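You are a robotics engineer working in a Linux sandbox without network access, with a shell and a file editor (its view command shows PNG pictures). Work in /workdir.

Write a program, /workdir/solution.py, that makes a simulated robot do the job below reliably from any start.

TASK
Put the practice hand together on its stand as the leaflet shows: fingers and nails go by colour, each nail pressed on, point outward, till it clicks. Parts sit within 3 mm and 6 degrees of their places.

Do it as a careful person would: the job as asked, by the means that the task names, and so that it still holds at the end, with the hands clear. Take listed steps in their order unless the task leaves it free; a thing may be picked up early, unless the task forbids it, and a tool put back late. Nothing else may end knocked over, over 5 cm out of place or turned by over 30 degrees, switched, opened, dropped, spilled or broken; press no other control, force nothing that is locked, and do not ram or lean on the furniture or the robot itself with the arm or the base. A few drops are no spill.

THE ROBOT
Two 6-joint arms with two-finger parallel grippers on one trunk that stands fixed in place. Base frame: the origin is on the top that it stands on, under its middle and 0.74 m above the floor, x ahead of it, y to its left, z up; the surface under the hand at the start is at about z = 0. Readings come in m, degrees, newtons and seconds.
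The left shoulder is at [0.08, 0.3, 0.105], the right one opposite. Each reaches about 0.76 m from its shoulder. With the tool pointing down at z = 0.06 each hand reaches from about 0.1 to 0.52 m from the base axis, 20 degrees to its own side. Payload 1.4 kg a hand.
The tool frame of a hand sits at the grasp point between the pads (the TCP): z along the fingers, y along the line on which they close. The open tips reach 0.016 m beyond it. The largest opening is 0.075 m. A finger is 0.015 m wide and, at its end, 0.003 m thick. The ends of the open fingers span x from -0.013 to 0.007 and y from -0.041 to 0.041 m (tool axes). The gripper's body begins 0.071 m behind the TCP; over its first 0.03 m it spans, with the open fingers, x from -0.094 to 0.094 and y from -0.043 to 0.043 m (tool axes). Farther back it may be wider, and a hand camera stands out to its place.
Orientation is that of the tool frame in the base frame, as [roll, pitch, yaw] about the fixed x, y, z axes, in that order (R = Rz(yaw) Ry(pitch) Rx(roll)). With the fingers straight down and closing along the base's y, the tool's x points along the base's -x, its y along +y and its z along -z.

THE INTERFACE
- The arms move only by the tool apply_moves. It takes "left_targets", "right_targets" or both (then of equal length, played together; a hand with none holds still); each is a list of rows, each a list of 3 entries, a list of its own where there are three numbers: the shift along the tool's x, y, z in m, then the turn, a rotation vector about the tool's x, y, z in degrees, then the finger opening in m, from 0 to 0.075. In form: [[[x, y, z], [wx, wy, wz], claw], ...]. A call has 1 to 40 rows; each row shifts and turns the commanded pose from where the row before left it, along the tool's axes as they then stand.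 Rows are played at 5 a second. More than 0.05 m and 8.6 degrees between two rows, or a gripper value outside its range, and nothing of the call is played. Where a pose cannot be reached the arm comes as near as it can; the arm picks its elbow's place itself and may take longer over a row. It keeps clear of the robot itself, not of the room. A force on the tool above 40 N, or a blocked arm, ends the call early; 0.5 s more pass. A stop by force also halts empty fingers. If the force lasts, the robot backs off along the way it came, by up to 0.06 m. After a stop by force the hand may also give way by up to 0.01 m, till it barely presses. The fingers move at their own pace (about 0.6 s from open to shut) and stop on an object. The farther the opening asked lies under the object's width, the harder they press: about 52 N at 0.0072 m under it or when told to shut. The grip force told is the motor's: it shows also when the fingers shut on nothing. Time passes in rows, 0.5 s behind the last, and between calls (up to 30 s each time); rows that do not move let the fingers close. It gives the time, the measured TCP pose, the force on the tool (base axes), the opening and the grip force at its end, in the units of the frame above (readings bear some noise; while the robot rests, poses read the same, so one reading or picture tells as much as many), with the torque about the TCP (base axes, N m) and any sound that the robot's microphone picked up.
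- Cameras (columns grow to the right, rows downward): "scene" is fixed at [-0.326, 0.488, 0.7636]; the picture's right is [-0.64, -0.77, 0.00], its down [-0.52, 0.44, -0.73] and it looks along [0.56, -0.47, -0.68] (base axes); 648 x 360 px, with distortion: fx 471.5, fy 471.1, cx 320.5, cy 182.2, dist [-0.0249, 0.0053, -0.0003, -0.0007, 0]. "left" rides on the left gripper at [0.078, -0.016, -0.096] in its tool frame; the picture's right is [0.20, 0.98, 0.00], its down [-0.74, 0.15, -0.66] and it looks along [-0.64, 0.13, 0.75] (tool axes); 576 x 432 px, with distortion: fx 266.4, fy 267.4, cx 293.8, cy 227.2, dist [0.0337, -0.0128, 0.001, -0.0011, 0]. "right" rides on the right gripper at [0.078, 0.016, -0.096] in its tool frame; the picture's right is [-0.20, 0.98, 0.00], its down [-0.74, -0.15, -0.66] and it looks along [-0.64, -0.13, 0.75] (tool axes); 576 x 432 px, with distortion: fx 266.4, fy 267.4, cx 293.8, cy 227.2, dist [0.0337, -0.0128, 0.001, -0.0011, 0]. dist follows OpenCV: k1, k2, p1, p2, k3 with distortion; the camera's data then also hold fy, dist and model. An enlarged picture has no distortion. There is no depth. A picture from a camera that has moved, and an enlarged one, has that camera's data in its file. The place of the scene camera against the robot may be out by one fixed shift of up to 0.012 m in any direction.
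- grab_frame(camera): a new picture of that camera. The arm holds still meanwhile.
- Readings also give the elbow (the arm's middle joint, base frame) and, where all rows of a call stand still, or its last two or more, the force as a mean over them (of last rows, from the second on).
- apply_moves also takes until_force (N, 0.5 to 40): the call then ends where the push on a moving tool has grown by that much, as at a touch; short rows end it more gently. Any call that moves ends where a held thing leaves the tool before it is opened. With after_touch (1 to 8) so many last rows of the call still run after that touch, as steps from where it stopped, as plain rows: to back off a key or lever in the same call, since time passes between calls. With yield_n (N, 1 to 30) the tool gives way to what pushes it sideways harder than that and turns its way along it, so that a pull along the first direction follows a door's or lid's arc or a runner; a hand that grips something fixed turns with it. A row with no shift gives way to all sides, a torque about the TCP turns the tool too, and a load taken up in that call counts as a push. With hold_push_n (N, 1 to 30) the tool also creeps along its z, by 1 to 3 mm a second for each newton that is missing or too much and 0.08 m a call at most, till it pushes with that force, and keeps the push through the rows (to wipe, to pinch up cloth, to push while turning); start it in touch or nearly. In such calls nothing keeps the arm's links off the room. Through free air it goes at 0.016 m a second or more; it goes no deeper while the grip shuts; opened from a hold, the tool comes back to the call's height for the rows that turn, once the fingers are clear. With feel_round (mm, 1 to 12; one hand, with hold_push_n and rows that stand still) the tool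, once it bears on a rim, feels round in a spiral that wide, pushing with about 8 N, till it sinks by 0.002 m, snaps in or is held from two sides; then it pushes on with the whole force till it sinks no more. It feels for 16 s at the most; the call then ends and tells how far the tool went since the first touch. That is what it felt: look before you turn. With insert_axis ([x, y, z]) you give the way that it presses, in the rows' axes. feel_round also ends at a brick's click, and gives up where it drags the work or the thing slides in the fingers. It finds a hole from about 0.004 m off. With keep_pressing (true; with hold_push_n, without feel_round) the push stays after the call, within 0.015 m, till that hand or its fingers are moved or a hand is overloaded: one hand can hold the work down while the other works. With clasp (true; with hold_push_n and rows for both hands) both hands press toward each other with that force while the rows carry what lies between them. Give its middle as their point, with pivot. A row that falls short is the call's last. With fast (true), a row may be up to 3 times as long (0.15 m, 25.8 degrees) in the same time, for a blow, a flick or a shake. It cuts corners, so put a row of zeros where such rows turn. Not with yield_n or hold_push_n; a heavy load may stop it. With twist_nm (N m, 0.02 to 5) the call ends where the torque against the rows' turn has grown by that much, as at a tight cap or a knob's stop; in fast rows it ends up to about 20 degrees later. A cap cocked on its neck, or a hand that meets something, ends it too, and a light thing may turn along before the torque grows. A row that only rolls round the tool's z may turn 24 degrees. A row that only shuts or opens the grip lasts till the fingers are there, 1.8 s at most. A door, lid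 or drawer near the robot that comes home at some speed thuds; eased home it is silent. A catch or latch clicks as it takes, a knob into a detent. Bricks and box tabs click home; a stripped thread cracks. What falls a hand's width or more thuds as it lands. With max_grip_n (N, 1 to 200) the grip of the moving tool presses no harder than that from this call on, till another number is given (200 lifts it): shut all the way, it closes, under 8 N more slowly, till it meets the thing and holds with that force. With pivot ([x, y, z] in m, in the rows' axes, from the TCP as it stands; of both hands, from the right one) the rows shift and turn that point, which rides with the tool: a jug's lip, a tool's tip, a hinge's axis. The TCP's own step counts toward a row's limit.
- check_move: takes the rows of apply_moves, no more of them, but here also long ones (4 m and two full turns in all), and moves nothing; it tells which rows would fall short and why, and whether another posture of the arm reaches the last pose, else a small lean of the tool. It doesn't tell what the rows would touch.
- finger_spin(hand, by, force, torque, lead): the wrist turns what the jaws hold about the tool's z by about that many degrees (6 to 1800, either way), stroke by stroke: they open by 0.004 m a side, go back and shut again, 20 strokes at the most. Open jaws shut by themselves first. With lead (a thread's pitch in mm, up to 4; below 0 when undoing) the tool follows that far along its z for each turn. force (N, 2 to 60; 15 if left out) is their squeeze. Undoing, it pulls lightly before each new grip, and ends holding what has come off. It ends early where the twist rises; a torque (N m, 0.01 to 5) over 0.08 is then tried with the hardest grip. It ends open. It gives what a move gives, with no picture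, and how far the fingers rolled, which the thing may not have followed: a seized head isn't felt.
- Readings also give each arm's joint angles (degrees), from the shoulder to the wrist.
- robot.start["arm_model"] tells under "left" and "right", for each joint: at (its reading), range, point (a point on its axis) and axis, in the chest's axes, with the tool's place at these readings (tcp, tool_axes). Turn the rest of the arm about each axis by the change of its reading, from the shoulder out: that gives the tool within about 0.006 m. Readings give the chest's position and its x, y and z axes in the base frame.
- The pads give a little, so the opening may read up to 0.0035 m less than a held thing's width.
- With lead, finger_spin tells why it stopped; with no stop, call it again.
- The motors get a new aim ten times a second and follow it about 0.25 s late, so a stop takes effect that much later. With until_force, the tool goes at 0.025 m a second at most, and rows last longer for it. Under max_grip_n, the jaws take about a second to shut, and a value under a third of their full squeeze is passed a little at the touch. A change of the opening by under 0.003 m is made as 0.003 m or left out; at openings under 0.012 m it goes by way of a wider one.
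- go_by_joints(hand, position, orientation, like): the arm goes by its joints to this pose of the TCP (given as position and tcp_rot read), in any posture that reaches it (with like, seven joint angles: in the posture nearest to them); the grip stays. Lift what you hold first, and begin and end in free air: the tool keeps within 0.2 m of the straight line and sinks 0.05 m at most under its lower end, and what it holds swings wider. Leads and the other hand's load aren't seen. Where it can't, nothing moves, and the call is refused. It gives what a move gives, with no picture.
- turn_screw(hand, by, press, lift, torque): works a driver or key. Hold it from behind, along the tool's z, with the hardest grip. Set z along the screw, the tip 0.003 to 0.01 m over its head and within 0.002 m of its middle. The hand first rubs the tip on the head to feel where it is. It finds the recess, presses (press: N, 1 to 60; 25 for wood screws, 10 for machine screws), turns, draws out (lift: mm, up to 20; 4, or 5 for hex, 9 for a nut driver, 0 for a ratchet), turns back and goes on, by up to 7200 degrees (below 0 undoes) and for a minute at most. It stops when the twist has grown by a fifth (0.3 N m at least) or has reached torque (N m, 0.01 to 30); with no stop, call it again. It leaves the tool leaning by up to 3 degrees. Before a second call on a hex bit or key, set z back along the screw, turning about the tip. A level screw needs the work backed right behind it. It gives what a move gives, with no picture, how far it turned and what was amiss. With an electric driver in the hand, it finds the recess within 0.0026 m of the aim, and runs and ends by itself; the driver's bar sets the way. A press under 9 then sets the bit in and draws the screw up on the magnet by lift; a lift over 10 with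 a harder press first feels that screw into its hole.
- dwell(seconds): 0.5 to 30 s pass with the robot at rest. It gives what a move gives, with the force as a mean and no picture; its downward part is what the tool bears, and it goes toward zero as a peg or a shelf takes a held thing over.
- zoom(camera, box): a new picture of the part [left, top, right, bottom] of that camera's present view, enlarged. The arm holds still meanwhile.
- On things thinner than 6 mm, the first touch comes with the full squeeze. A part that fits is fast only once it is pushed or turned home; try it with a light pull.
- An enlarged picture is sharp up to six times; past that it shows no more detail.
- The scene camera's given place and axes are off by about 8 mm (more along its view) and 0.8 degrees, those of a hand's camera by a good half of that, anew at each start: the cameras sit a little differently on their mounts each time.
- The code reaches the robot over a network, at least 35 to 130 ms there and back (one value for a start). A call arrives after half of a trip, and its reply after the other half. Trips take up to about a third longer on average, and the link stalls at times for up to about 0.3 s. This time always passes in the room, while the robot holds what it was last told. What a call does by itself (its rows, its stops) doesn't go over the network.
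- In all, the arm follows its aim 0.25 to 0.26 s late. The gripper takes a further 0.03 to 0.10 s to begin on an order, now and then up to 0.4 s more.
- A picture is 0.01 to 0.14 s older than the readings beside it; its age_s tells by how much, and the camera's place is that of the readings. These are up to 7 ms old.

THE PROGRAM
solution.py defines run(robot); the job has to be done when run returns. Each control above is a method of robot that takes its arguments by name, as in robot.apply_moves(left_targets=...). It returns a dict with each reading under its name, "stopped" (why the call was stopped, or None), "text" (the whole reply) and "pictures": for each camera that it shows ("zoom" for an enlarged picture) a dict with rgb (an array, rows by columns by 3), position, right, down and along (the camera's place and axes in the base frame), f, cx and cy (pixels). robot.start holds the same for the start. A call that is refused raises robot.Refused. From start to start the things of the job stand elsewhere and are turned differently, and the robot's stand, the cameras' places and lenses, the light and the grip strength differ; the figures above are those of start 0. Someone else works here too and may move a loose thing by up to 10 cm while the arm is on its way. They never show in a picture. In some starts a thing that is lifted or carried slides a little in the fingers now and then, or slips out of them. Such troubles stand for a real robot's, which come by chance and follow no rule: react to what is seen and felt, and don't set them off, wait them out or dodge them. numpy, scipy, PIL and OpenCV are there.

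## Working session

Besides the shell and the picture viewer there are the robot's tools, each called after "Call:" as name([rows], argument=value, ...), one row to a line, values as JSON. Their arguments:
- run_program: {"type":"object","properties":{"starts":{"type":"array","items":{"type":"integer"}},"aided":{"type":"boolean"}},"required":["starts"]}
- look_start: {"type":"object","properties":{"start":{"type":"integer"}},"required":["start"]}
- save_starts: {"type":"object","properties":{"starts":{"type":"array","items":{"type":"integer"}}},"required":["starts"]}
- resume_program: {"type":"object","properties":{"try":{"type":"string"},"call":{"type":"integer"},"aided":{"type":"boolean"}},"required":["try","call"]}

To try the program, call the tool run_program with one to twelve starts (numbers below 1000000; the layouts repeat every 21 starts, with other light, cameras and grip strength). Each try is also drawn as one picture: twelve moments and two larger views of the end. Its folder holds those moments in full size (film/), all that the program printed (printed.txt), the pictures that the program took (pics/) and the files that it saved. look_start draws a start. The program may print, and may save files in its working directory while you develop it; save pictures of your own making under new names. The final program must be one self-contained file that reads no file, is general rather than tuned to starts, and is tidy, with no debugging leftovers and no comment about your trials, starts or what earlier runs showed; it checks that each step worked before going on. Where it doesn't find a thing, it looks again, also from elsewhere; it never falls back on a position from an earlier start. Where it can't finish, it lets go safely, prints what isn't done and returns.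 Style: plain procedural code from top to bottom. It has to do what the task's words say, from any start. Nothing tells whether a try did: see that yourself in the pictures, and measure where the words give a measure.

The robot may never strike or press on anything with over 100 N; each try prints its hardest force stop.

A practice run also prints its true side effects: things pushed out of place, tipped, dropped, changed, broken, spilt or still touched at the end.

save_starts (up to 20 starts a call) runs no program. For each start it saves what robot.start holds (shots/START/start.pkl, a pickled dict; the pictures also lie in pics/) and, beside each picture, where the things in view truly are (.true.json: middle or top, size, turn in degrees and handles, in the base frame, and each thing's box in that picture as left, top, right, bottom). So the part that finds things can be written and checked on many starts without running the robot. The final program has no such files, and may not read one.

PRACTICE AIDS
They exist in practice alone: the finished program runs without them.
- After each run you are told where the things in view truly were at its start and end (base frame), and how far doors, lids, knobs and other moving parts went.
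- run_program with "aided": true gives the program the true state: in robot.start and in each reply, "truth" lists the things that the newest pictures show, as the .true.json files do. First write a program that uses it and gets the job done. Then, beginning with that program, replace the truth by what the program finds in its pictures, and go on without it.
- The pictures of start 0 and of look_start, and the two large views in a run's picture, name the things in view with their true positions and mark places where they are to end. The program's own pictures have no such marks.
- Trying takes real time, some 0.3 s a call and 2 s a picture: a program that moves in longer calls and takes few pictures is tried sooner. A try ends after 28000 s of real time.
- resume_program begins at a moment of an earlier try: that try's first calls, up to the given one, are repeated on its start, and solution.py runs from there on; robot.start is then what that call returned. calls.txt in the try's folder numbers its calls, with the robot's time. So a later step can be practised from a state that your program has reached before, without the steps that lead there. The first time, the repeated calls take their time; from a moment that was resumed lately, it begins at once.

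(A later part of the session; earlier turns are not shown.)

```bash
cd /workdir && cat src/86_helping.py src/90_job.py src/95_run.py
```

```text
# ---------------------------------------------------------------- parts that lie badly

def tab_grasps():
    """Tool poses that take a nail that lies on its back by its tab, and what each costs."""
    turns, tilts, leans = combinations((-90, 90), np.arange(-27, 28, 9), (-8, 0, 8))
    tools = shift(0, TAB_MIDDLE * MM, -MM) @ spin(Y, np.pi) @ jaw_poses(turns * DEG, tilts * DEG, leans * DEG, 0.01)
    return tools, (tilts / 20) ** 2 + (leans / 16) ** 2


def rolling_grasps(body):
    """Tool poses that take a finger from above that lies on its side or back, and what each costs.

    Without a tilt the tool can be leant farthest, to put the finger down more upright.
    """
    axis, grasps = shift(z=middle_of(body)[Z]), grasps_of(body)
    tools = axis @ spin(Y, np.arctan2(body.pose[Z, X], body.pose[Z, Z])) @ inverse(axis) @ grasps.tools
    return tools, 4 * grasps.costs + 8 * np.abs(grasps.tools[:, Z, X] + 0.1)


def meeting(job, plan, giver, taker):
    """Where a held nail can change hands, as low over the table as may be, and the grasp by which it is then taken."""
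    def free(arm, tools, others):
        q = readings_for(arm, np.array([tools, tools @ shift(z=-STANDOFF)]))
        usable = joint_room(q).min(0) > 6 * DEG
        q, others = q[0, usable], np.broadcast_to(others, usable.shape + others.shape[-2:])[usable]
        usable[usable] = (clearance(plan.room, arm, q, 0.025, wide=True)[1] > 0.025) & (gap_to_arm(arm, q, others) > 0.01)
        return usable

    body, count, kept = giver.load, 60000, np.zeros((0, 4, 4))
    facing = (body.pose @ plan.grasps)[:, Z, Z]
    suits = (facing < np.cos(125 * DEG)) & (np.abs(plan.grasps[:, Z, Y]) < 0.01)
    grasps, costs = plan.grasps[suits], plan.held[job.arms.index(taker)][suits] + 2 * facing[suits]
    for _ in range(5):
        places = job.random.uniform((0.2, -0.3, 0.06), (0.6, 0.3, 0.36), (count, 3))
        fresh = nudged(shift(*places.T), np.c_[0 * places, Rotation.random(count, random_state=job.random).as_rotvec()])
        varied = nudged(np.repeat(kept, 100, 0), job.random.normal(0, spread(20, 20, 20, 7, 7, 7), (100 * len(kept), 6)))
        poses = np.vstack([kept, varied, fresh])
        poses = poses[free(giver, poses @ inverse(body.pose), arm_balls(taker, taker.q)[0])]
        giving = arm_balls(giver, readings_for(giver, poses @ inverse(body.pose)))[0][:, None, :-3]
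        totals = np.where(free(taker, poses[:, None] @ grasps, giving), costs + 25 * poses[:, None, Z, 3], np.inf)
        kept = poses[np.argsort(totals.min(1))[:20]]
    if not np.isfinite(totals).any():
        raise Setback("the hands cannot meet")
    pose, grasp = np.unravel_index(totals.argmin(), totals.shape)
    return poses[pose], grasps[grasp]


def hand_over(job, plan, giver):
    """Hand a nail that is held by its tab to the other arm, which takes it as usual."""
    body, taker = giver.load, other_arm(job, giver)
    park(job, taker)
    pose, grasp = meeting(job, plan, giver, taker)
    travel(job, giver, readings_for(giver, pose @ inverse(body.pose)))
    check_load(job, giver)
    taker.grip = opening_for(HANDLING["nail"].width)
    travel(job, taker, readings_for(taker, place_of(body) @ grasp @ shift(z=-STANDOFF)))
    for back in (0.025, 0.001):
        expect(job, taker, body)
        glide(job, taker, place_of(body) @ grasp @ shift(z=-back), 0.006)
    look_at(job, taker.camera, body)
    home_in(job, taker, PAD, carry(place_of(body) @ grasp, [PAD])[0], 0.5 * MM)
    take_hold(job, taker, body, HANDLING["nail"].width)
    giver.load = None
    set_opening(job, giver, (TAB_WIDTH + 2.5) * MM)
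    glide(job, giver, tool_pose(giver) @ shift(z=-STANDOFF), 0.006)
    check_load(job, taker)


PINCH_DROP = 0.013
DRAG_FORCE = 12


def pinch_sites(body):
    """Frames in a part, with y across two sides that face away from each other; its width, and the most slant, at each."""
    across, upright = spin(Z, np.pi / 2), spin(X, np.pi / 2)
    if body.kind == "palm":
        sites = [((x, y, 12), spin(Z, (angle + 90) * DEG), width, 55 if width < 10 else 35) for x, y, angle, width in PALM_PINCHES]
    elif body.kind == "finger":
        sites = [((0, share * SLOT_PLACES[body.colour], 7.7), turn, width, 35)
                 for share in (0.5, 0.7) for turn, width in ((across, 17), (upright, 15.4))]
    else:
        sites = [((0, 0, 1.5), np.eye(4), 27.7, 35), ((0, -2.5, 1), across, 15.3, 25),
                 ((0, TAB_MIDDLE, -3), across, TAB_WIDTH, 20), ((0, TAB_MIDDLE, 0.3), upright, 12.2, 15)]
    frames = [shift(*np.array(place) * MM) @ turn @ spin(Z, half) for place, turn, _, _ in sites for half in (0, np.pi)]
    widths, limits = np.repeat([site[2:] for site in sites], 2, 0).T
    return np.array(frames), widths * MM, limits * DEG


def gap_to_part(body, points):
    """How far points lie outside a part, where the palm's sockets and their slots count as outside."""
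    gaps = gap_to_solids(body.shape.solids, points)
    for colour in COLOURS if body.kind == "palm" else ():
        x, y, _ = np.moveaxis(carry(inverse(seat_on_palm(colour)), points), -1, 0)
        gaps = np.max([gaps, SOCKET_RADIUS * MM - np.hypot(x, y), np.minimum(SOCKET_MOUTH * MM / 2 - np.abs(x), y)], 0)
    return gaps


def pinch_merits(room, arm, body, tools, widths, openings, slants, limits):
    """The least of the margins by which pinches can be made, in mm or degrees; tools are in the part's frame."""
    q = readings_for(arm, np.array([body.pose, raised(body.pose, PINCH_DROP)])[:, None, None] @ tools)
    merits = joint_room(q).min(0) / DEG - 100
    usable = merits > -100
    tools, openings = tools[usable], openings[usable]
    widths, slants, limits = (each[usable] for each in np.broadcast_arrays(widths, slants, limits))
    bites = carry(tools, PAD + np.multiply.outer(widths / 2 - 2.5 * MM, [(0, -1, 0), (0, 1, 0)]))
    openings = np.array([openings, widths / np.cos(slants) + 7 * MM])
    jaws = carry(tools, jaw_points(openings))
    higher_tip = np.max([carry(body.pose, jaw)[..., Z].min(-1) for jaw in np.split(jaws[0], 2, 1)], 0)
    margins = np.array([merits[usable] + 100, clearance(room, arm, q[0, usable], openings[0])[0] / MM + 1,
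                        gap_to_part(body, jaws).min((0, 2)) / MM, 0.5 - gap_to_part(body, bites).max(-1) / MM,
                        (0.8 * corners_of(body)[:, Z].max() - higher_tip) / MM, (limits - slants) / (10 * DEG)])
    merits[usable] = -np.log(np.exp(-np.maximum(margins, -80)).sum(0))
    return merits


def best_pinch(job, room, arm, body):
    """Search every site for its best pinch, by keeping the better ones of many and varying them."""
    sites, widths, limits = (each[:, None] for each in pinch_sites(body))
    low, high = np.array([(-10 * MM, -6 * MM, -0.8, -0.8, -np.pi, 7 * MM), (10 * MM, 6 * MM, 0.8, 0.8, np.pi, 16 * MM)])
    trials = job.random.uniform(low, high, (len(sites), 1500, 6))
    for share in np.geomspace(0.15, 0.01, 12):
        along, up, turns, leans, tilts, spare = np.moveaxis(trials, -1, 0)
        slants = np.hypot(turns, leans)
        openings = np.minimum(widths / np.cos(slants) + spare, WIDE_OPEN)
        tools = sites @ shift(along, 0, up) @ spin(Z, turns) @ spin(X, leans) @ spin(Y, tilts + np.pi) @ shift(*-PAD)
        merits = pinch_merits(room, arm, body, tools, widths, openings, slants, limits)
        kept = np.take_along_axis(trials, np.argsort(-merits)[:, :12, None], 1)
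        steps = job.random.normal(0, share, (len(sites), 240, 6)) * np.minimum(high - low, 1.2)
        trials = np.hstack([kept, np.clip(np.repeat(kept, 20, 1) + steps, low, high)])
    best = np.unravel_index(merits.argmax(), merits.shape)
    return Record(arm=arm, merit=merits[best], site=sites[best[0], 0], grasp=tools[best], opening=openings[best])


def slide_for(job, room, body):
    """The shift along a clear stretch of table that best begins a part's way to an arm; None if there is little to gain."""
    crowded = cv2.dilate(((room.heights > 0) | ~job.table).astype(np.uint8), disc(12 * MM / FINE)[1])
    crowded |= cv2.distanceTransform((room.heights < 0.04).astype(np.uint8), cv2.DIST_L2, 5) * FINE < 0.03
    places, place = map_points(COARSE), body.pose[:3, 3]
    tolls = crowded[cells_of(places[:, :, None] + carry(body.pose, body.shape.points) - place, FINE)].mean(-1)
    distances = np.min([length(places - arm.foot) for arm in job.arms], 0)
    near = 0.635 - 0.01 * sum(len(arm.failures) for arm in job.arms)
    to_go = 0.3 * np.maximum(distances, 0.5) + 1.5 * np.maximum(distances - near, 0) + 2 * tolls
    for _ in range(50):
        to_go = np.minimum(to_go, -grey_dilation(-to_go, structure=-0.2 * COARSE * np.sqrt(disc(1)[0])) + 0.1 * tolls)
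    angles, spans = combinations(np.arange(0, 360, 5) * DEG, np.linspace(0, 0.16, 9))
    slides = spans[:, None] * np.c_[np.cos(angles), np.sin(angles), 0 * spans]
    swept = cells_of(place + np.multiply.outer(np.linspace(0.1, 1.1, 12), slides), COARSE)
    costs = to_go[cells_of(place + slides, COARSE)] + spans * (0.1 + 20 * tolls[swept].mean(0))
    H.map = Record(crowded=crowded, to_go=to_go, gain=costs[0] - costs.min())
    return slides[costs.argmin()] if costs.min() < costs[0] - 0.004 else None


def drag(job, plan, palm, slide):
    """Slide the palm to a better place, with a corner of the shut jaws pressed into one of its holes."""
    count, room = 20000, survey_room(job)
    turns, leans, rolls = job.random.uniform((-np.pi, 0, -np.pi), (np.pi, 62 * DEG, np.pi), (count, 3)).T
    tools = spin(Z, turns) @ spin(X, leans) @ spin(Z, rolls) @ DOWN
    ends = carry(tools, jaw_points(0.0))
    ends = ends[np.arange(count), ends[..., Z].argmin(1)]
    tools = shift(0, job.random.choice(HOLES, count) * MM, (PALM_TOP - 2) * MM) @ shift(*-ends.T) @ tools
    along = shift(*np.outer(slide, (0, 0.5, 1)))[:, None] @ palm.pose @ tools
    costs = [strain(room, arm, palm, raised(along[0], 3 * MM), JOINT_RESERVE / 2, shut=True)
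             + strain(plan.room, arm, palm, along[1:], JOINT_RESERVE / 2, shut=True).sum(0) for arm in job.arms]
    arm, tool = cheapest(job, costs + 4 * np.maximum(tools[:, Z, X], -0.5), tools)
    say('drag', arm.side, slide * 1000, euler(tool), tr(palm))
    reach_down(job, arm, palm, tool, 0.0, 6 * MM)
    start, palm.seen, job.stand.seen = tool_pose(arm), False, False
    end, way = shift(*slide) @ start, unit(slide)
    for pull in (0, 2):
        push(job, arm, [start] * 2, TIP, pull * way - DRAG_FORCE * UP)
    say('pressed', tr(palm), spot_at(arm, TIP) * 1000)
    push(job, arm, line_between(start, end, 0.005), TIP, 3 * way - DRAG_FORCE * UP)
    say('dragged', tr(palm), spot_at(arm, TIP) * 1000)
    for pull in np.arange(4, 10):
        if (end - tool_pose(arm))[:3, 3] @ way > 8 * MM:
            push(job, arm, [end] * 2, TIP, pull * way - DRAG_FORCE * UP)
            say('pulled', pull, tr(palm), spot_at(arm, TIP) * 1000)
    push(job, arm, [tool_pose(arm)] * 2, TIP, 0 * UP)
    assume(job, palm, shift(*(tool_pose(arm) - start)[:2, 3]) @ palm.pose, spread(25, 25, 1, 1, 1, 15))
    rise(job, arm, 0.04)


def pinch(job, plan, body):
    """Pick up a part that no usual grasp reaches by any piece of it, just to put it down elsewhere."""
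    best = max((best_pinch(job, plan.room, arm, body) for arm in job.arms), key=lambda each: each.merit)
    say('pinch', best.arm.side, 'merit %.1f opening %.0f' % (best.merit, best.opening * 1000), euler(best.grasp), carry(best.grasp, [PAD]) * 1000)
    doubtful = best.merit < 1.2 + len(best.arm.failures) / 2
    slide = slide_for(job, plan.room, body) if body is job.palm and doubtful else None
    if slide is not None:
        drag(job, plan, body, slide)
        return
    if best.merit < -2.5:
        raise Setback(f"the {body.name} is out of reach")
    arm = best.arm
    reach_down(job, arm, body, best.grasp, best.opening, PINCH_DROP if body.kind == "palm" else 0)
    say('down', mmdeg(step_between(body.pose @ best.grasp, tool_pose(arm))), tr(body))
    if spot_at(arm, PAD)[Z] - carry(body.pose @ best.grasp, [PAD])[0, Z] > 4 * MM:
        raise Setback(f"the jaws stand on the {body.name}")
    shut_on(job, arm, body, 2 * MM, best.opening, 50 if body.kind == "palm" else 25)
    square_up(body, best.site)
    arm.misses = 50
    rise(job, arm, HANDLING[body.kind].rise)
    check_load(job, arm)
    say('lifted', tr(body), best.arm.opening * 1000)

# ---------------------------------------------------------------- the job

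def new_camera(job, name):
    picture = job.robot.start["pictures"][name]
    camera = new_body(job, name, "camera")
    camera.focal, camera.centre = picture["f"], np.array([picture["cx"], picture["cy"]])
    camera.size = np.array(picture["rgb"].shape[1::-1], float)
    camera.nominal, camera.gains, camera.brightness = picture_pose(picture), np.ones(3, np.float32), 0.55
    return camera


def add_arm(job, side, foot):
    start = job.robot.start
    read, base = read_pose(start, side), shift(*foot, SHOULDER_HEIGHT)
    opening = float(np.clip(start[side + "_opening"], 0, WIDE_OPEN))
    q = joints_for(base, read)
    arm = Record(side=side, foot=np.r_[foot, 0], base=base, q=q, aim=q, lead=USUAL_LEAD, band=FRICTION_BAND, adrift=True,
                 play=np.zeros(6), errors=np.r_[np.zeros(12), USUAL_FOOTING], opening=opening, grip=opening,
                 slots=claim_slots(job, np.r_[BIAS_SPREAD, SLACK_SPREAD, FOOTING_SPREAD]), angles=start[side + "_joint angles"],
                 load=None, width=0.0, gape=opening, misses=0, tried=None, failures=[])
    job.arms.append(arm)
    arm.jaws = new_body(job, side + " jaws", "jaws")
    assume(job, arm.jaws, np.eye(4), np.zeros(6), arm)
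    learn(job, job.trunk, arm.jaws, read, certainty(2.5, 2.5, 2.5, np.inf, np.inf, np.inf))
    arm.camera = new_camera(job, side)
    arm.camera.nominal = inverse(read) @ arm.camera.nominal
    assume(job, arm.camera, arm.camera.nominal, spread(5, 5, 5, 0.4, 0.4, 0.4), arm)


def new_job(robot):
    job = Record(robot=robot, covariance=np.zeros((0, 0)), bodies=[], arms=[], time=0.0, handled=0, ground=[],
                 random=np.random.default_rng(0))
    job.trunk = new_body(job, "trunk", "trunk", trunk_shape())
    job.trunk.pose = np.eye(4)
    add_arm(job, "left", (0.06, 0.3))
    add_arm(job, "right", (0.06, -0.3))
    job.scene = new_camera(job, "scene")
    assume(job, job.scene, job.scene.nominal, spread(10, 10, 10, 0.7, 0.7, 0.7))
    job.leaflet = new_body(job, "leaflet", "leaflet", leaflet_shape())
    job.stand = new_body(job, "stand", "stand", stand_shape())
    job.holder = new_body(job, "tip holder", "holder", holder_shape())
    job.palm = new_body(job, "palm", "palm", palm_shape())
    job.fingers = [new_body(job, colour + " finger", "finger", finger_shape(colour), colour) for colour in COLOURS]
    job.nails = [new_body(job, colour + " nail", "nail", nail_shape(colour), colour) for colour in COLOURS]
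    job.palm.parent, job.palm.seat = job.stand, seat_on_stand()
    for finger, nail in zip(job.fingers, job.nails):
        finger.parent, finger.seat = job.palm, seat_on_palm(finger.colour)
        nail.parent, nail.seat = finger, seat_on_finger(nail.colour)
    job.part, job.parts = job.palm, [job.palm] + job.fingers + job.nails
    job.things = [job.leaflet, job.stand, job.holder] + job.parts
    job.table = hull_map(np.array([arm.foot for arm in job.arms]), 0.03)
    map_free_space(job)
    return job


# ---------------------------------------------------------------- the steps

STEP_TIME = 1200
JOB_TIME = 6000


def advance(job, body):
    """Take the next step with a part. True once it is seen in its place; a nail is there from its click on."""
    if body.kind == "nail" and body.clicked and not body.hand:
        if not merged(job, body):
            body.parent.seen &= body.seen and in_seat(body)
            merge_nail(job, body, inverse(body.parent.pose) @ body.pose if body.parent.seen else body.seat)
        return True
    job.part = body
    for each in (body.parent, body):
        if not each.seen and not each.hand and not merged(job, each):
            find(job, each)
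    if merged(job, body):
        if advance(job, body.parent):
            split_nail(job, body)
        return False
    offset, was_seated, body.seated = offset_of(body), body.seated, in_seat(body) and not body.hand
    say('advance', body.name, mmdeg(offset), 'seated', body.seated, 'clicked', body.clicked, tr(body))
    if was_seated and not body.seated:
        body.seated, body.seen, body.parent.seen = True, False, False
    elif body.parent is not job.stand and not body.parent.seated:
        clear_away(job, body.hand) if body.hand else advance(job, body.parent)
    elif body.seated and body.kind == "nail":
        press_home(job, body)
    elif body.seated and offset[Z] < 3 * MM and (body is job.palm or abs(offset[5]) < (2 + body.nudges / 2) * DEG):
        return True
    elif not body.hand and caught(body) and (body.seated or body.nudges < 3):
        straighten(job, body)
    else:
        move(job, body)
    return False


def take_up(job, plan, body):
    """Pick up a part in the way that suits how it lies."""
    grasps, costs, width = plan.grasps, plan.held, HANDLING[body.kind].width
    if body.kind == "nail" and body.pose[Z, Z] < -0.5:
        (grasps, costs), width = tab_grasps(), TAB_WIDTH * MM
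    elif body.kind == "finger" and body.pose[Z, Z] < 0.7:
        grasps, costs = rolling_grasps(body)
    costs = costs + np.array([strain(plan.room, arm, body, body.pose @ grasps) for arm in job.arms])
    if body.kind == "nail" and abs(body.pose[Z, X]) > 0.45 or not np.isfinite(costs).any():
        pinch(job, plan, body)
    else:
        arm, grasp = cheapest(job, costs, grasps)
        say('pick', arm.side, euler(grasp), 'cost %.1f' % costs.min())
        pick(job, arm, body, grasp, width)


def move(job, body):
    plan = plan_for(job, body)
    if not body.hand:
        take_up(job, plan, body)
    if not body.hand:
        return
    if body.kind == "nail" and body.pose[Z, Z] > 0.5 and body.hand.width < 2 * TAB_WIDTH * MM and body.hand.misses < 3:
        body.hand.misses += 1
        hand_over(job, plan, body.hand)
    deliver(job, plan, body.hand)


def recover(job):
    """Free the hands from whatever they touch."""
    for arm in job.arms:
        if arm.load is not None and (arm.load.clicked or in_seat(arm.load)):
            let_go(job, arm)
        elif tool_pose(arm)[Z, 3] < 0.08:
            if arm.load is None and arm.grip == 0:
                set_opening(job, arm, arm.opening + 8 * MM)
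            rise(job, arm, 0.03)


def persist(job, step, subject, tries):
    """Repeat a step until it reports that it is done, freeing the hands after each setback.

    A refused call, or a computation that has no solution, is a setback too.
    """
    troubled, end = False, job.time + STEP_TIME
    for arm in job.arms:
        arm.failures = []
    for _ in range(tries):
        for arm in job.arms:
            arm.tried = None
        if job.time > end:
            break
        try:
            if troubled:
                troubled = False
                recover(job)
            if step(job, subject):
                return True
        except (Setback, job.robot.Refused, ValueError) as setback:
            print(f"Setback after {job.time:.0f} s: {setback}.")
            say('SETBACK', setback)
            troubled = True
            for arm in job.arms:
                arm.failures += [] if arm.tried is None else [arm.tried]
    return False


def wake(job, arm):
    """Draw an arm in without swinging it, find where its camera sits, and lift it above all that may stand about."""
    renew_aim(job, arm)
    pass_through(job, arm, [np.r_[arm.q[0], LOOKOUT[1:]]])
    calibrate_camera(job, arm)
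    pass_through(job, arm, [np.r_[arm.q[0], PERCH[1:]], parking(job, arm)])
    return True


def take_stock(job, things):
    """Look about until all things have been glimpsed. The leaflet is the one that the arms must know of."""
    return any(all(body.pose is not None for body in things) for _ in search(job, None)) or job.leaflet.pose is not None


def learn_arm(job, arm):
    """Learn an arm's errors by looking at the same things in several postures, first from afar."""
    landmarks = [body for body in [job.stand, job.palm] + job.fingers if body.pose is not None]
    nearest = sorted(landmarks, key=lambda body: abs(length(body.pose[:3, 3] - arm.foot) - 0.33))[:3]
    used = []
    park(job, other_arm(job, arm))
    for body, distance in zip(nearest + nearest, (0.33, 0.26, 0.22, 0.22, 0.22)):
        direction = take_vantage(job, arm, corners_of(body), distance, used)
        if direction is not None:
            used.append(direction)
            survey(job, wide_view(job, arm.camera, 1))
            look_at(job, arm.camera, body)
    return True


def check_hand(job, parts):
    """Look over the parts on the stand from two sides. What does not show in its place counts as unseen."""
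    used, unseen = [], list(parts)
    for body in parts:
        loosen(job, body, spread(0.5, 0.5, 0.5, 0.5, 0.5, 1.5))
    for _ in range(2):
        camera = go_to_look(job, np.vstack([corners_of(body) for body in parts]), 0.22, used, 55 * DEG)
        for body in parts if camera else ():
            if look_at(job, camera, body):
                unseen = [each for each in unseen if each is not body]
    for body in unseen:
        body.seen = False
    return True


def clear_away(job, arm):
    if arm.load is not None:
        plan = plan_for(job, arm.load)
        arm.misses = np.inf
        deliver(job, plan, arm)
    park(job, arm)
    return True


def assemble(job):
    """Put each part in its place in the leaflet's order. Returns those that are."""
    done = []
    for body in job.parts:
        if body is job.palm or any(body.parent is each for each in done):
            if persist(job, advance, body, 40 if job.time < JOB_TIME else 1):
                done.append(body)
                say('DONE', body.name, toff(body))
            else:
                say('FAILED', body.name, toff(body))
                for arm in job.arms:
                    persist(job, clear_away, arm, 3)
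            checkpoint(job)
    return done


def run(robot):
    job, done = new_job(robot), []
    if all(persist(job, wake, arm, 3) for arm in job.arms) and persist(job, take_stock, job.things, 2):
        for arm in job.arms:
            persist(job, learn_arm, arm, 2)
        checkpoint(job)
        for _ in range(4):
            handled = job.handled
            done = assemble(job)
            if not done or job.handled == handled or job.time > JOB_TIME:
                break
            persist(job, check_hand, [body for body in done if body.pose is not None], 2)
    for arm in job.arms:
        persist(job, clear_away, arm, 3)
    missing = [body.name for body in job.parts if not any(body is each for each in done)]
    print("Not in place: " + ", ".join(missing) + "." if missing else "The hand is together.")
```

```bash
cd /workdir && for s in 1064 1066 526 532 528; do echo == $s; grep -a -B4 INWAY runs/063_start$s/log.txt | grep -a ' home\|INWAY' | cut -c1-110 | sed 's/  */ /g'; done; cat src/30_arm.py
```

```text
== 1064
[122] home 0 [-1.8 -0.2 -6.1] [-0.1 -2. 3.5 -2.1 0.1 0.2]
[123] home 1 [-0.3 1.4 -4.2] [-0.1 0.2 1.1 -0.5 0.1 0. ]
[124] home 2 [-2.2 0.3 3.7] [-0.1 -0.8 2.4 -1. -0.1 0.1]
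[125] INWAY [-2.6 1.1 -5.5] at [690. 126.3 41.3 -34.6 0.4 131.3] q [-11.9 68.3 27.7 39.8 16.8 14.7] 
[536] home 0 [-1.2 0. -4. ] [-0.4 0.2 0.9 -0.3 0. -0.2]
[536] home 1 [ 2.4 -0.5 4.5] [-0.1 -0. 0.6 -0.3 0.5 -0. ]
[538] home 3 [ 0.2 0.4 -3.4] [-0.2 -1.8 1. -0.5 0.2 -0.1]
[540] INWAY [ 1.7 -0.5 5.6] at [ 520.1 39.4 50.2 78.1 -4.3 -160.3] q [-18.8 59.4 38.5 78.4 19.4 -
[688] home 0 [-1.3 -0.9 -6.9] [ 0.2 1. 1.3 -1.5 -0.1 -0.2]
[689] home 1 [-1.2 -0.9 -6.5] [ 0.2 1.7 0.8 -1.4 -0.4 -0.1]
[690] home 2 [-1.3 -1.5 -6.4] [ 0.3 2.5 0.9 -1.3 -0.5 0.3]
[691] INWAY [-1.5 -1.3 -6.3] at [ 341.5 -108.8 26.1 129.8 -0.9 -147. ] q [ 56.1 26.9 105.9 55.7 31.1 -
== 1066
[547] home 0 [ 3.1 -1.9 5.2] [ 0.1 1.8 -3.3 1.7 0.4 0.1]
[548] home 1 [ 2.5 -2.1 1.8] [ 0.1 0.2 -3.4 1.2 0.2 0. ]
[548] home 2 [ 2.9 -2.1 7.4] [ 0.1 1.6 -4.3 2.2 0.6 0.1]
[549] INWAY [ 3.7 -2.4 8.2] at [ 543.5 18.5 49.9 -120.1 14.7 171.5] q [-33. 58.1 35.1 69.8 7.6 
[593] home 1 [ 1.9 0.7 -2.8] [ 0.1 -0.3 -1.3 0.6 0. -0.1]
[596] home 2 [-0.6 -0.6 -5. ] [-0.1 -0.3 0.7 -0.5 0. -0. ]
[596] INWAY [ 1.1 0.9 -4.8] at [544.7 7.4 59.7 60.2 1. 145. ] q [ 28.7 59. 34.4 58.2 -18.4 -26.5] 
[608] INWAY [-0. 1. 6.8] at [545.8 7.5 47.9 60.1 0.5 145.5] q [ 28.9 58.8 37.3 55.7 -17.7 -26.7] 
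[1013] INWAY [-2.5 1.4 -4.4] at [527.4 65.1 50.2 -99.7 9.9 170.7] q [-30.3 52.1 45.2 68.3 4.9 71.2]
[1299] INWAY [-0.3 0.4 -5.9] at [528.2 65. 52.9 75.6 -6.9 178.5] q [-23.5 53.7 42.2 75.7 -3.1 -97.4]
== 526
[127] home 0 [ 0. -1.9 -4.3] [-0.1 -0.8 0.7 -0.6 0.1 0.2]
[128] home 1 [-1.1 -0.3 -3.9] [ 0. 0.7 0.1 -0.2 0.4 -0. ]
[128] home 2 [ 0.8 -0.1 2.9] [ 0. 0.5 0.2 0.3 0.3 -0. ]
[129] INWAY [ 1.5 -0.2 6.3] at [710.7 103.8 32.9 -63.4 41.3 141.4] q [-17.9 62.8 48. 16.9 7.2 57.2] 
[598] home 0 [2.6 0.9 2.1] [-0.3 1.7 -3. 1.6 -0.4 0.1]
[599] home 1 [2.6 1.9 2.8] [-0.2 0.1 -3.2 1.3 -0.1 -0.3]
[601] INWAY [1.8 0.9 5.7] at [556.6 -27.6 50.1 66. -7. 154.2] q [ 28.7 57.4 36.8 59.3 -9.7 -34.8] aim
[991] INWAY [-3.3 1.7 -4.8] at [489.3 31.2 51.7 -76.1 3.6 161.3] q [-30.5 51.2 47. 68. 13.6 43.8] 
== 532
[1012] INWAY [-1.7 1.4 -5.8] at [471.8 38.4 55.4 -83.2 11.7 178.6] q [-38.2 53.9 42.4 75.9 -7.7 46.7]
[1552] INWAY [-2.6 -2.2 -3.9] at [551.8 -4.4 50.5 54.6 -8.1 151.8] q [ 31. 52.4 46.6 46.4 -6.3 -22.9]
== 528
[446] home 2 [ 1. 0.7 -2.9] [-0.1 1. 0.4 -2.2 0. -0.1]
[446] home 3 [ 0.9 0.5 -3.3] [-0.1 1. 0.6 -2.8 0.1 -0. ]
[447] home 4 [ 1. 0.6 -4. ] [ 0.1 1.5 0.9 -3.2 -0. -0. ]
[448] home 5 [ 0.8 0.5 -4.5] [ 0.1 1.9 1.3 -3.6 0. 0. ]
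[449] INWAY [ 1. 0.6 -5.7] at [ 167. -251.8 26.3 13.2 -24.7 -150.3] q [ 31. 16.2 126.8 73. 10.8 
[458] home 3 [ 0.4 -0.3 -3.3] [-0. 1.7 0.8 -2.4 0.1 -0.2]
[459] home 4 [ 0.4 -0.3 -3.3] [-0.1 2.4 0.9 -2.5 0.1 -0.3]
[460] home 5 [ 0.5 -0.4 -4.9] [-0. 2.2 1.4 -3.7 0.2 -0.2]
[461] INWAY [ 0.3 -0.5 -6.3] at [ 167.7 -250.6 26.8 13.2 -24.8 -149.9] q [ 30.9 16.7 126.3 73.4 10.6 

# ---------------------------------------------------------------- arm model

UPPER_ARM = 0.264
FOREARM = (0.245, 0.06)
WRIST = 0.074
SHOULDER_OUT = 0.02
SHOULDER_HEIGHT = 0.105
FLANGE = spin(Y, np.pi / 2) @ shift(0.044, 0, 0.1663)
JOINT_LOW = np.array([-140, -22, 29, -84, -82, -114]) * DEG
JOINT_HIGH = np.array([140, 105, 142, 84, 82, 114]) * DEG
JOINT_RESERVE = 3 * DEG
LOOKOUT = np.array([0, -10, 70, 80, 0, 0]) * DEG
PERCH = np.array([0, -10, 48, 80, 0, 0]) * DEG
DOWN = spin(Y, np.pi)
LINK_RADIUS = 0.05
STIFFNESS = np.array([80, 80, 80, 10, 10, 10])
MASSES = (1.47, 0.98, 0.47, 0.40, 0.5)
# By joint: its give per N m of load, the play that the load takes up, the play that it trails by,
# how far its aim usually leads it, the band round that in which friction holds it, and the spread
# of its fixed and of its passing error.
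GIVE = np.array([0, 0.05, 0, 0.37, 0.38, 0]) * DEG
LOADED_PLAY = np.array([0, 0, 0, 0.1, 0.12, 0]) * DEG
TRAILING_PLAY = np.array([0.17, 0.03, 0.02, 0.02, 0.05, 0.03]) * DEG
USUAL_LEAD = np.array([0, -0.1, -0.3, 0.2, 0, 0]) * DEG
FRICTION_BAND = np.array([0.2, 0.55, 0.35, 0.3, 0.37, 0.29]) * DEG
BIAS_SPREAD = np.array([0.7, 0.8, 0.9, 2.5, 1.8, 2.5]) * DEG
SLACK_SPREAD = np.array([0.06, 0.04, 0.05, 0.1, 0.1, 0.2]) * DEG
USUAL_FOOTING = np.array([0, 0, -1.2 * MM, 0, -0.74 * DEG, 0])
FOOTING_SPREAD = np.array([15 * MM, 2.5 * MM, 3 * MM, 0.4 * DEG, 0.45 * DEG, 0.8 * DEG])
MOST_FOOTING_TURN = 8.2 * DEG


def links(base, q):
    """The frames of shoulder, elbow, wrist, neck and tool at joint angles q (... x 6)."""
    q = np.moveaxis(np.asarray(q), -1, 0)
    shoulder = base @ spin(Z, q[0]) @ shift(SHOULDER_OUT) @ spin(Y, q[1])
    elbow = shoulder @ shift(z=UPPER_ARM) @ spin(Y, q[2] - np.pi / 2)
    wrist = elbow @ shift(FOREARM[0], 0, FOREARM[1]) @ spin(Y, q[3])
    neck = wrist @ shift(WRIST) @ spin(Z, -q[4])
    return shoulder, elbow, wrist, neck, neck @ spin(X, q[5]) @ FLANGE


def joints_for(base, tool):
    """Joint angles that put the tool at a pose, or at each of many; NaN where it is too far."""
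    neck = inverse(base) @ tool @ inverse(FLANGE)
    out = neck[..., :3, 3]
    swing = np.arctan2(out[..., Y], out[..., X])
    axes = spin(Z, -swing) @ neck
    pitch = np.arctan2(-axes[..., 2, 0], axes[..., 0, 0])
    pitch = np.where(pitch < -np.pi / 2, pitch + 2 * np.pi, pitch)
    radius = length(out[..., :2]) - SHOULDER_OUT - WRIST * np.cos(pitch)
    height = out[..., Z] + WRIST * np.sin(pitch)
    forearm = np.hypot(*FOREARM)
    cosine = (radius ** 2 + height ** 2 - UPPER_ARM ** 2 - forearm ** 2) / (2 * UPPER_ARM * forearm)
    bend = np.where(np.abs(cosine) < 1, np.arccos(np.clip(cosine, -1, 1)), np.nan)
    lean = np.arctan2(radius, height) - np.arctan2(forearm * np.sin(bend), UPPER_ARM + forearm * np.cos(bend))
    elbow = bend + np.arctan2(FOREARM[1], FOREARM[0])
    return np.stack([swing, lean, elbow, pitch + np.pi / 2 - lean - elbow,
                     np.arcsin(np.clip(-axes[..., 1, 0], -1, 1)),
                     np.arctan2(-axes[..., 1, 2], axes[..., 1, 1])], -1)


def joint_room(q):
    """How far the tightest joint is from its limit; below zero beyond it."""
    return np.nan_to_num(np.minimum(q - JOINT_LOW, JOINT_HIGH - q).min(-1), nan=-1.0)


def droop(base, q):
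    """How far each joint gives under the arm's own weight."""
    shoulder, elbow, wrist, neck, tool = links(base, q)
    places = [pose[..., :3, 3] for pose in (shoulder, elbow, wrist, neck)]
    middles = [(places[0] + places[1]) / 2, (places[1] + places[2]) / 2, 0.2 * places[2] + 0.8 * places[3],
               places[3] + 0.01 * tool[..., :3, Z], places[3] + 0.08 * tool[..., :3, Z]]
    axes = [shoulder[..., :3, Y]] * 3 + [-neck[..., :3, Z]]
    torques = np.zeros(np.shape(q))
    for joint, (place, axis) in enumerate(zip(places, axes)):
        lever = sum(mass * (middle - place) for mass, middle in zip(MASSES[joint:], middles[joint:]))
        torques[..., joint + 1] = (np.cross(lever, (0, 0, -9.81)) * axis).sum(-1)
    return GIVE * torques + LOADED_PLAY * np.tanh(torques / 0.05)


def joint_errors(arm, errors):
    """True minus read joint angles. An arm's errors are six biases, six slacks and a nudge of its base."""
    return errors[..., :6] + errors[..., 6:12] + TRAILING_PLAY * arm.play


def footing_turns(arm, q, errors):
    """The joint turns that move the tool as the nudge of the base would. Near full stretch they fall short of it."""
    frames = np.stack(np.broadcast_arrays(arm.base, *links(arm.base, q)[:4]), -3)[..., [0, 1, 2, 3, 4, 4], :3, :]
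    axes = frames.swapaxes(-1, -2)[..., range(6), (Z, Y, Y, Y, Z, X), :] * np.array([1, 1, 1, 1, -1, 1])[:, None]
    screws = np.concatenate([np.cross(frames[..., 3] - arm.base[:3, 3], axes), axes], -1)
    turns = np.linalg.solve(screws.swapaxes(-1, -2), np.broadcast_to(errors[..., 12:], q.shape)[..., None])[..., 0]
    return turns / np.maximum(np.abs(turns).max(-1, keepdims=True) / MOST_FOOTING_TURN, 1)


def true_links(arm, q, errors=None):
    """Where an arm's links truly are when its joints read q."""
    errors = arm.errors if errors is None else errors
    q = q + joint_errors(arm, errors)
    q = q + droop(arm.base, q)
    return links(arm.base, q + footing_turns(arm, q, errors))


def tool_pose(arm, errors=None):
    return true_links(arm, arm.q, errors)[-1]


def readings_for(arm, tool):
    """What the joints have to read for the tool truly to be at a pose."""
    truly = joints_for(arm.base, tool)
    q, near = truly.copy(), joint_room(truly) > -2.5 * MOST_FOOTING_TURN
    for _ in range(5):
        q[near] = truly[near] - footing_turns(arm, q[near], arm.errors)
    return q - droop(arm.base, q) - joint_errors(arm, arm.errors)
```

```bash
cd /workdir && ls runs/063_start1066 | grep -v "^f[0-9]" | head -30; cat hx.py | head -120; cat src/40_filter.py | sed -n 1,125p
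```

```text
calls.txt
ck1124.pkl
ck174.pkl
ck1946.pkl
ck1961.pkl
ck2665.pkl
ck267.pkl
ck2677.pkl
ck312.pkl
ck3453.pkl
ck3465.pkl
ck360.pkl
ck409.pkl
ck4324.pkl
ck580.pkl
ck648.pkl
ck744.pkl
ck800.pkl
ck85.pkl
film.png
log.txt
misses.npy
obs.pkl
printed.txt
solution.py
"dev harness: the program's source plus logging"
import glob,os,sys,time,pickle
SRC=os.environ.get('SRC','/workdir/src')
exec(compile(''.join(open(f).read() for f in sorted(glob.glob(SRC+'/*.py'))),'/workdir/v/all.py','exec'),globals())
np.set_printoptions(precision=1,suppress=True,linewidth=200)
H=Record(ratio=0,misses=[],calls=0,n=0,truth={},t=0,log=None,save=True,views=[],quiet=False,force=6,pull=2)
def say(*a):
    if H.log is None:H.log=open('log.txt','w')
    print('[%.0f]'%H.t,*a,file=H.log,flush=True)
def gap_to_shape(b,p):return gap_to_solids(b.shape.solids,p)
def mmdeg(v):return np.r_[v[:3]/MM,v[3:]/DEG]
class Spy:
    def __init__(s,r):s.r=r;s.start=r.start;s.Refused=r.Refused;s.note(r.start)
    def note(s,r):
        for o in r.get('truth') or []:H.truth[o['name']]=o
        H.t=r.get('t',H.t);return r
    def __getattr__(s,k):
        def f(**kw):
            H.calls+=1;r=s.note(getattr(s.r,k)(**kw))
            if r.get('stopped'):say('STOPPED',r['stopped'])
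            for l in r['text'].split('\n'):
                if not l.startswith(('left_','right_','t:','chest','left joints allow','right joints allow')) and k not in('zoom','grab_frame') and l.strip() and l!=r.get('stopped'):say('TEXT',l[:200])
            return r
        return f
def overlay(job,view,body,pose,col=(0,255,255),im=None):
    if im is None:im=np.ascontiguousarray((255*view.image[:,:,::-1]**.75).astype(np.uint8))
    line=outline(job,view,body,pose)
    for u in project(view,carry(pose,line.points)):cv2.circle(im,tuple(int(round(x*8)) for x in u),9,col,-1,cv2.LINE_AA,3)
    return im
_fit=fit_outline
def fit_outline(job,view,body,expected,prior,start=None):
    f=_fit(job,view,body,expected,prior,start)
    if H.quiet:return f
    H.n+=1
    if f:say('fit',H.n,view.camera.name,body.name,'m%.2f n%d s%.1f'%(f.match,f.count,f.surprise),mmdeg(step_between(view.pose@expected,view.pose@f.pose)))
    else:say('fit',H.n,view.camera.name,body.name,None)
    if H.save:
        im=overlay(job,view,body,expected,(255,0,0))
        if f:overlay(job,view,body,f.pose,im=im)
        cv2.imwrite('f%03d.jpg'%H.n,im)
        if f and H.save==2:pickle.dump(dict(image=(view.image*255+.5).astype(np.uint8),focal=view.focal,centre=view.centre,size=view.size,pose=view.pose,name=body.name,rel=f.pose,match=f.match,held=body.hand is not None),open('f%03d.pkl'%H.n,'wb'))
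    return f
def snap(job,camera,points=None,margin=.02):
    v=take_view(job,camera) if points is None else view_of(job,camera,np.array(points),margin);H.n+=1
    cv2.imwrite('f%03d.jpg'%H.n,(255*v.image[:,:,::-1]**.75).astype(np.uint8));say('snap',H.n);return v
def tname(b):return {'stand':'hand stand','holder':'tip holder','palm':'practice palm','leaflet':'leaflet'}.get(b.kind) or b.colour+(' almond nail' if b.kind=='nail' else ' ball thumb' if b.colour=='red' else ' ball finger')
def tpose(b):
    o=H.truth[tname(b)];T=shift(*o['centre'])@spin(Z,o['yaw']*DEG)
    if b.kind=='nail':return T@(spin(X,-o['tilt']*DEG) if o['tilt']<35 else spin(Y,o['tilt']*DEG))
    T=T@shift(z=-o['size'][2]/2)
    if b.kind=='palm':return T@shift(.0072,.0029)
    if b.kind=='finger':return T@shift(0,-o['size'][1]/2+.0064)
    return T
def tdiff(b):return mmdeg(step_between(tpose(b),place_of(b)))

def jump(job,arm,T):
    q=readings_for(arm,T);assert joint_room(q)>-.05,q/DEG
    return follow(job,arm,sweep(arm,arm.q,q))
def _pack(v,job):
    if isinstance(v,Record):
        for i,a in enumerate(job.arms):
            if v is a:return ('@arm',i)
        for i,b in enumerate(job.bodies):
            if v is b:return ('@body',i)
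        return ('@rec',{k:_pack(x,job) for k,x in vars(v).items() if not callable(x)})
    if isinstance(v,list):return [_pack(x,job) for x in v]
    if isinstance(v,dict):return {k:_pack(x,job) for k,x in v.items() if k not in('pictures','arm_model')}
    return v
def _unpack(v,job):
    if isinstance(v,tuple) and len(v)==2 and isinstance(v[0],str) and v[0][:1]=='@':
        return job.arms[v[1]] if v[0]=='@arm' else job.bodies[v[1]] if v[0]=='@body' else Record(**_unpack(v[1],job))
    if isinstance(v,list):return [_unpack(x,job) for x in v]
    if isinstance(v,dict):return {k:_unpack(x,job) for k,x in v.items()}
    return v
def checkpoint(job):
    np.save('misses.npy',np.array(H.misses))
    d=lambda r,skip:{k:_pack(v,job) for k,v in vars(r).items() if k not in skip}
    pickle.dump(dict(job=d(job,('robot','bodies','arms')),arms=[d(a,()) for a in job.arms],bodies=[d(b,('shape',)) for b in job.bodies],truth=H.truth,n=H.n),open('ck%d.pkl'%H.calls,'wb'));say('CHECKPOINT',H.calls)
def restore(robot,path):
    s=pickle.load(open('/workdir/runs/'+path,'rb'))
    job=new_job(Record(start=pickle.load(open('/workdir/shots/0/start.pkl','rb'))));job.robot=robot and Spy(robot)
    for r,d in zip([job]+job.arms+job.bodies,[s['job']]+s['arms']+s['bodies']):vars(r).update(_unpack(d,job))
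    map_free_space(job)
    H.truth=s['truth'];H.n=s['n'];H.calls=int(path.split('ck')[-1][:-4]);return job
def hull_table(job):
    pts=[corners_of(b) for b in job.parts+[job.stand,job.holder] if b.pose is not None]+[np.array([[.06,.4,0],[.06,-.4,0],[0,0,0]])]
    r,c=cells_of(np.vstack(pts),FINE);m=np.zeros(map_points(FINE).shape[:2],np.uint8)
    cv2.fillConvexPoly(m,cv2.convexHull(np.c_[c,r].astype(np.int32)),1);job.table=cv2.dilate(m,disc(25)[1])>0;job.known[:]=True
    if job.palm.pose[0,3]>.65:P=map_points(FINE);job.table=(P[...,1]<.36)&(P[...,1]>-.42)&(P[...,0]>0)
def tr(b):
    if tname(b) not in H.truth:return ''
    o=H.truth[tname(b)];return 'T %s yaw %d tilt %d'%(np.array(o['centre'])*1000,o['yaw'],o['tilt'])
def euler(P):return np.r_[P[:3,3]/MM,Rotation.from_matrix(P[:3,:3]).as_euler('ZXY',degrees=True)]
def toff(b):
    if b.parent is None or tname(b) not in H.truth or tname(b.parent) not in H.truth:return ''
    o=H.truth[tname(b)];S=tpose(b.parent)@b.seat;P=tpose(b)
    return 'TRUE off %s tilt %d'%(mmdeg(step_between(np.eye(4),inverse(S)@P))[[0,1,2,5]],o['tilt'])
H.obs=[];_learn=learn;_note=note_joints
def learn(job,camera,body,seen,information):
    a=camera.hand
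    if a is not None and camera.kind=='camera':H.obs.append(dict(side=a.side,q=a.q.copy(),play=a.play,ways=getattr(a,'ways',np.zeros(6)).copy(),name=body.name,kind=body.kind,seen=seen,info=information,held=body.hand is not None,n=H.n,t=H.t,load=a.load and a.load.name,
        true=tpose(body) if body.kind!='jaws' and tname(body) in H.truth else None,nominal=camera.nominal,mount=camera.pose.copy(),aim=a.aim.copy()))
    _learn(job,camera,body,seen,information)
def note_joints(job,arm,path):
    w=getattr(arm,'ways',np.zeros(6));b=arm.q
    for q in np.atleast_2d(path):w=np.clip(w+(q-b)/(.15*DEG),-1,1);b=q
    arm.ways=w;_note(job,arm,path)
def dump():pickle.dump(H.obs,open('obs.pkl','wb'))
_survey=survey
def survey(job,view):
    q=H.quiet;H.quiet=True;_survey(job,view);H.quiet=q;H.n+=1
    im=np.ascontiguousarray((255*view.image[:,:,::-1]**.75).astype(np.uint8))
    for b in job.things:
        if b.pose is not None:overlay(job,view,b,inverse(view.pose)@place_of(b),(0,255,255) if b.likeness else (0,0,255),im)
    cv2.imwrite('f%03d.jpg'%H.n,im)
    say('survey',H.n,view.camera.name,' '.join('--' if b.pose is None else '%d'%length(tdiff(b)[:2]) if tname(b) in H.truth else '?' for b in job.things))
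_fv=fit_views
def fit_views(*a):
    q=H.quiet;H.quiet=True;r=_fv(*a);H.quiet=q;return r
def show(job,view,body,guess):

# ---------------------------------------------------------------- what is known, and how well

def claim_slots(job, spreads):
    """Make room in the filter for more unknowns."""
    first = len(job.covariance)
    job.covariance = np.pad(job.covariance, (0, len(spreads)))
    slots = np.arange(first, first + len(spreads))
    job.covariance[slots, slots] = np.square(spreads)
    return slots


def new_body(job, name, kind, form=None, colour=None):
    """Something with a pose: in the base frame, or in the tool frame while a hand has it."""
    body = Record(name=name, kind=kind, shape=form, colour=colour, pose=None, hand=None, seen=False, likeness=0.0,
                  seated=False, pressed=False, clicked=False, nudges=0, parent=None, seat=None, slots=claim_slots(job, np.zeros(6)))
    job.bodies.append(body)
    return body


def spread(x, y, z, about_x, about_y, about_z):
    """Standard deviations of a pose, given in mm and degrees."""
    return np.array([x * MM, y * MM, z * MM, about_x * DEG, about_y * DEG, about_z * DEG])


def certainty(*deviations):
    """The information matrix for standard deviations of a pose in mm and degrees."""
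    return np.diag(spread(*deviations) ** -2)


def assume(job, body, pose, spreads, hand=None):
    """Forget what was known of a body's pose and begin anew from a guess."""
    body.pose, body.hand = pose, hand
    job.covariance[body.slots, :] = job.covariance[:, body.slots] = 0
    job.covariance[body.slots, body.slots] = np.square(spreads)


def loosen(job, body, spreads, about=None):
    """Allow that a body has shifted, and turned about its origin or about a point in its outer frame."""
    changes = np.diag(spreads)
    if about is not None:
        changes[:, :3] += np.cross(changes[:, 3:], body.pose[:3, 3] - about)
    job.covariance[np.ix_(body.slots, body.slots)] += changes.T @ changes


def place_of(body, changes=None):
    """A body's pose in the base frame, if need be for each row of changes to the unknowns."""
    pose = body.pose if changes is None else nudged(body.pose, changes[..., body.slots])
    if body.hand is None:
        return pose
    errors = None if changes is None else body.hand.errors + changes[..., body.hand.slots]
    return tool_pose(body.hand, errors) @ pose


def slopes_of(job, pose_for):
    """A pose that depends on the unknowns, and its slopes by them (6 x unknowns)."""
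    poses = pose_for(np.vstack([np.zeros(len(job.covariance)), 1e-6 * np.eye(len(job.covariance))]))
    return poses[0], step_between(poses[0], poses[1:]).T / 1e-6


def rebase(job, body, pose_for, spreads, hand=None):
    """Give a body a pose that follows from other unknowns, keeping the ties between them."""
    pose, slopes = slopes_of(job, pose_for)
    ties = slopes @ job.covariance
    job.covariance[body.slots, :] = ties
    job.covariance[:, body.slots] = ties.T
    job.covariance[np.ix_(body.slots, body.slots)] = ties @ slopes.T + np.diag(np.square(spreads))
    body.pose, body.hand = pose, hand


def attach(job, body, arm, spreads):
    rebase(job, body, lambda changes: inverse(place_of(arm.jaws, changes)) @ place_of(body, changes), spreads, arm)
    arm.load = body


def detach(job, arm, spreads):
    body, arm.load = arm.load, None
    body.seen = False
    if body.kind == "palm":
        body.shape = palm_shape()
    rebase(job, body, lambda changes: place_of(body, changes), spreads)


def sighting(job, camera, body):
    """A body's expected pose before a camera, with its slopes and covariance."""
    pose, slopes = slopes_of(job, lambda changes: inverse(place_of(camera, changes)) @ place_of(body, changes))
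    return pose, slopes, slopes @ job.covariance @ slopes.T + 1e-12 * np.eye(6)


def apply_changes(job, changes):
    for arm in job.arms:
        arm.errors = arm.errors + changes[arm.slots]
    for body in job.bodies:
        if body.pose is not None:
            body.pose = nudged(body.pose, changes[body.slots])


def learn(job, camera, body, seen, information):
    """Take in a body's pose before a camera, known with this information matrix."""
    total = np.zeros(len(job.covariance))
    for _ in range(3):
        expected, slopes, prior = sighting(job, camera, body)
        gain = job.covariance @ slopes.T @ np.linalg.solve(np.eye(6) + information @ prior, information)
        changes = gain @ (step_between(expected, seen) + slopes @ total) - total
        apply_changes(job, changes)
        total += changes
    job.covariance -= gain @ slopes @ job.covariance
    job.covariance = (job.covariance + job.covariance.T) / 2


def note_joints(job, arm, path):
    """Follow an arm along read joint angles; what was learnt of its slack fades as it moves."""
    path = np.vstack([arm.q, path])
    for turns in np.diff(path, axis=0):
        arm.play = np.clip(arm.play - turns / (0.15 * DEG), -1, 1)
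    moved = np.maximum(np.abs(path - arm.q).max(0) - 0.06 * DEG, 0)
    kept = np.exp(-moved / (4 * DEG) - moved.sum() / (60 * DEG))
    slots = arm.slots[6:12]
    arm.errors[6:12] *= kept
    job.covariance[slots, :] *= kept[:, None]
    job.covariance[:, slots] *= kept
    job.covariance[slots, slots] += (1 - kept ** 2) * SLACK_SPREAD ** 2
    job.covariance[arm.slots[:6], arm.slots[:6]] += (0.015 * DEG) ** 2 * moved.sum()
    arm.q = path[-1]
```

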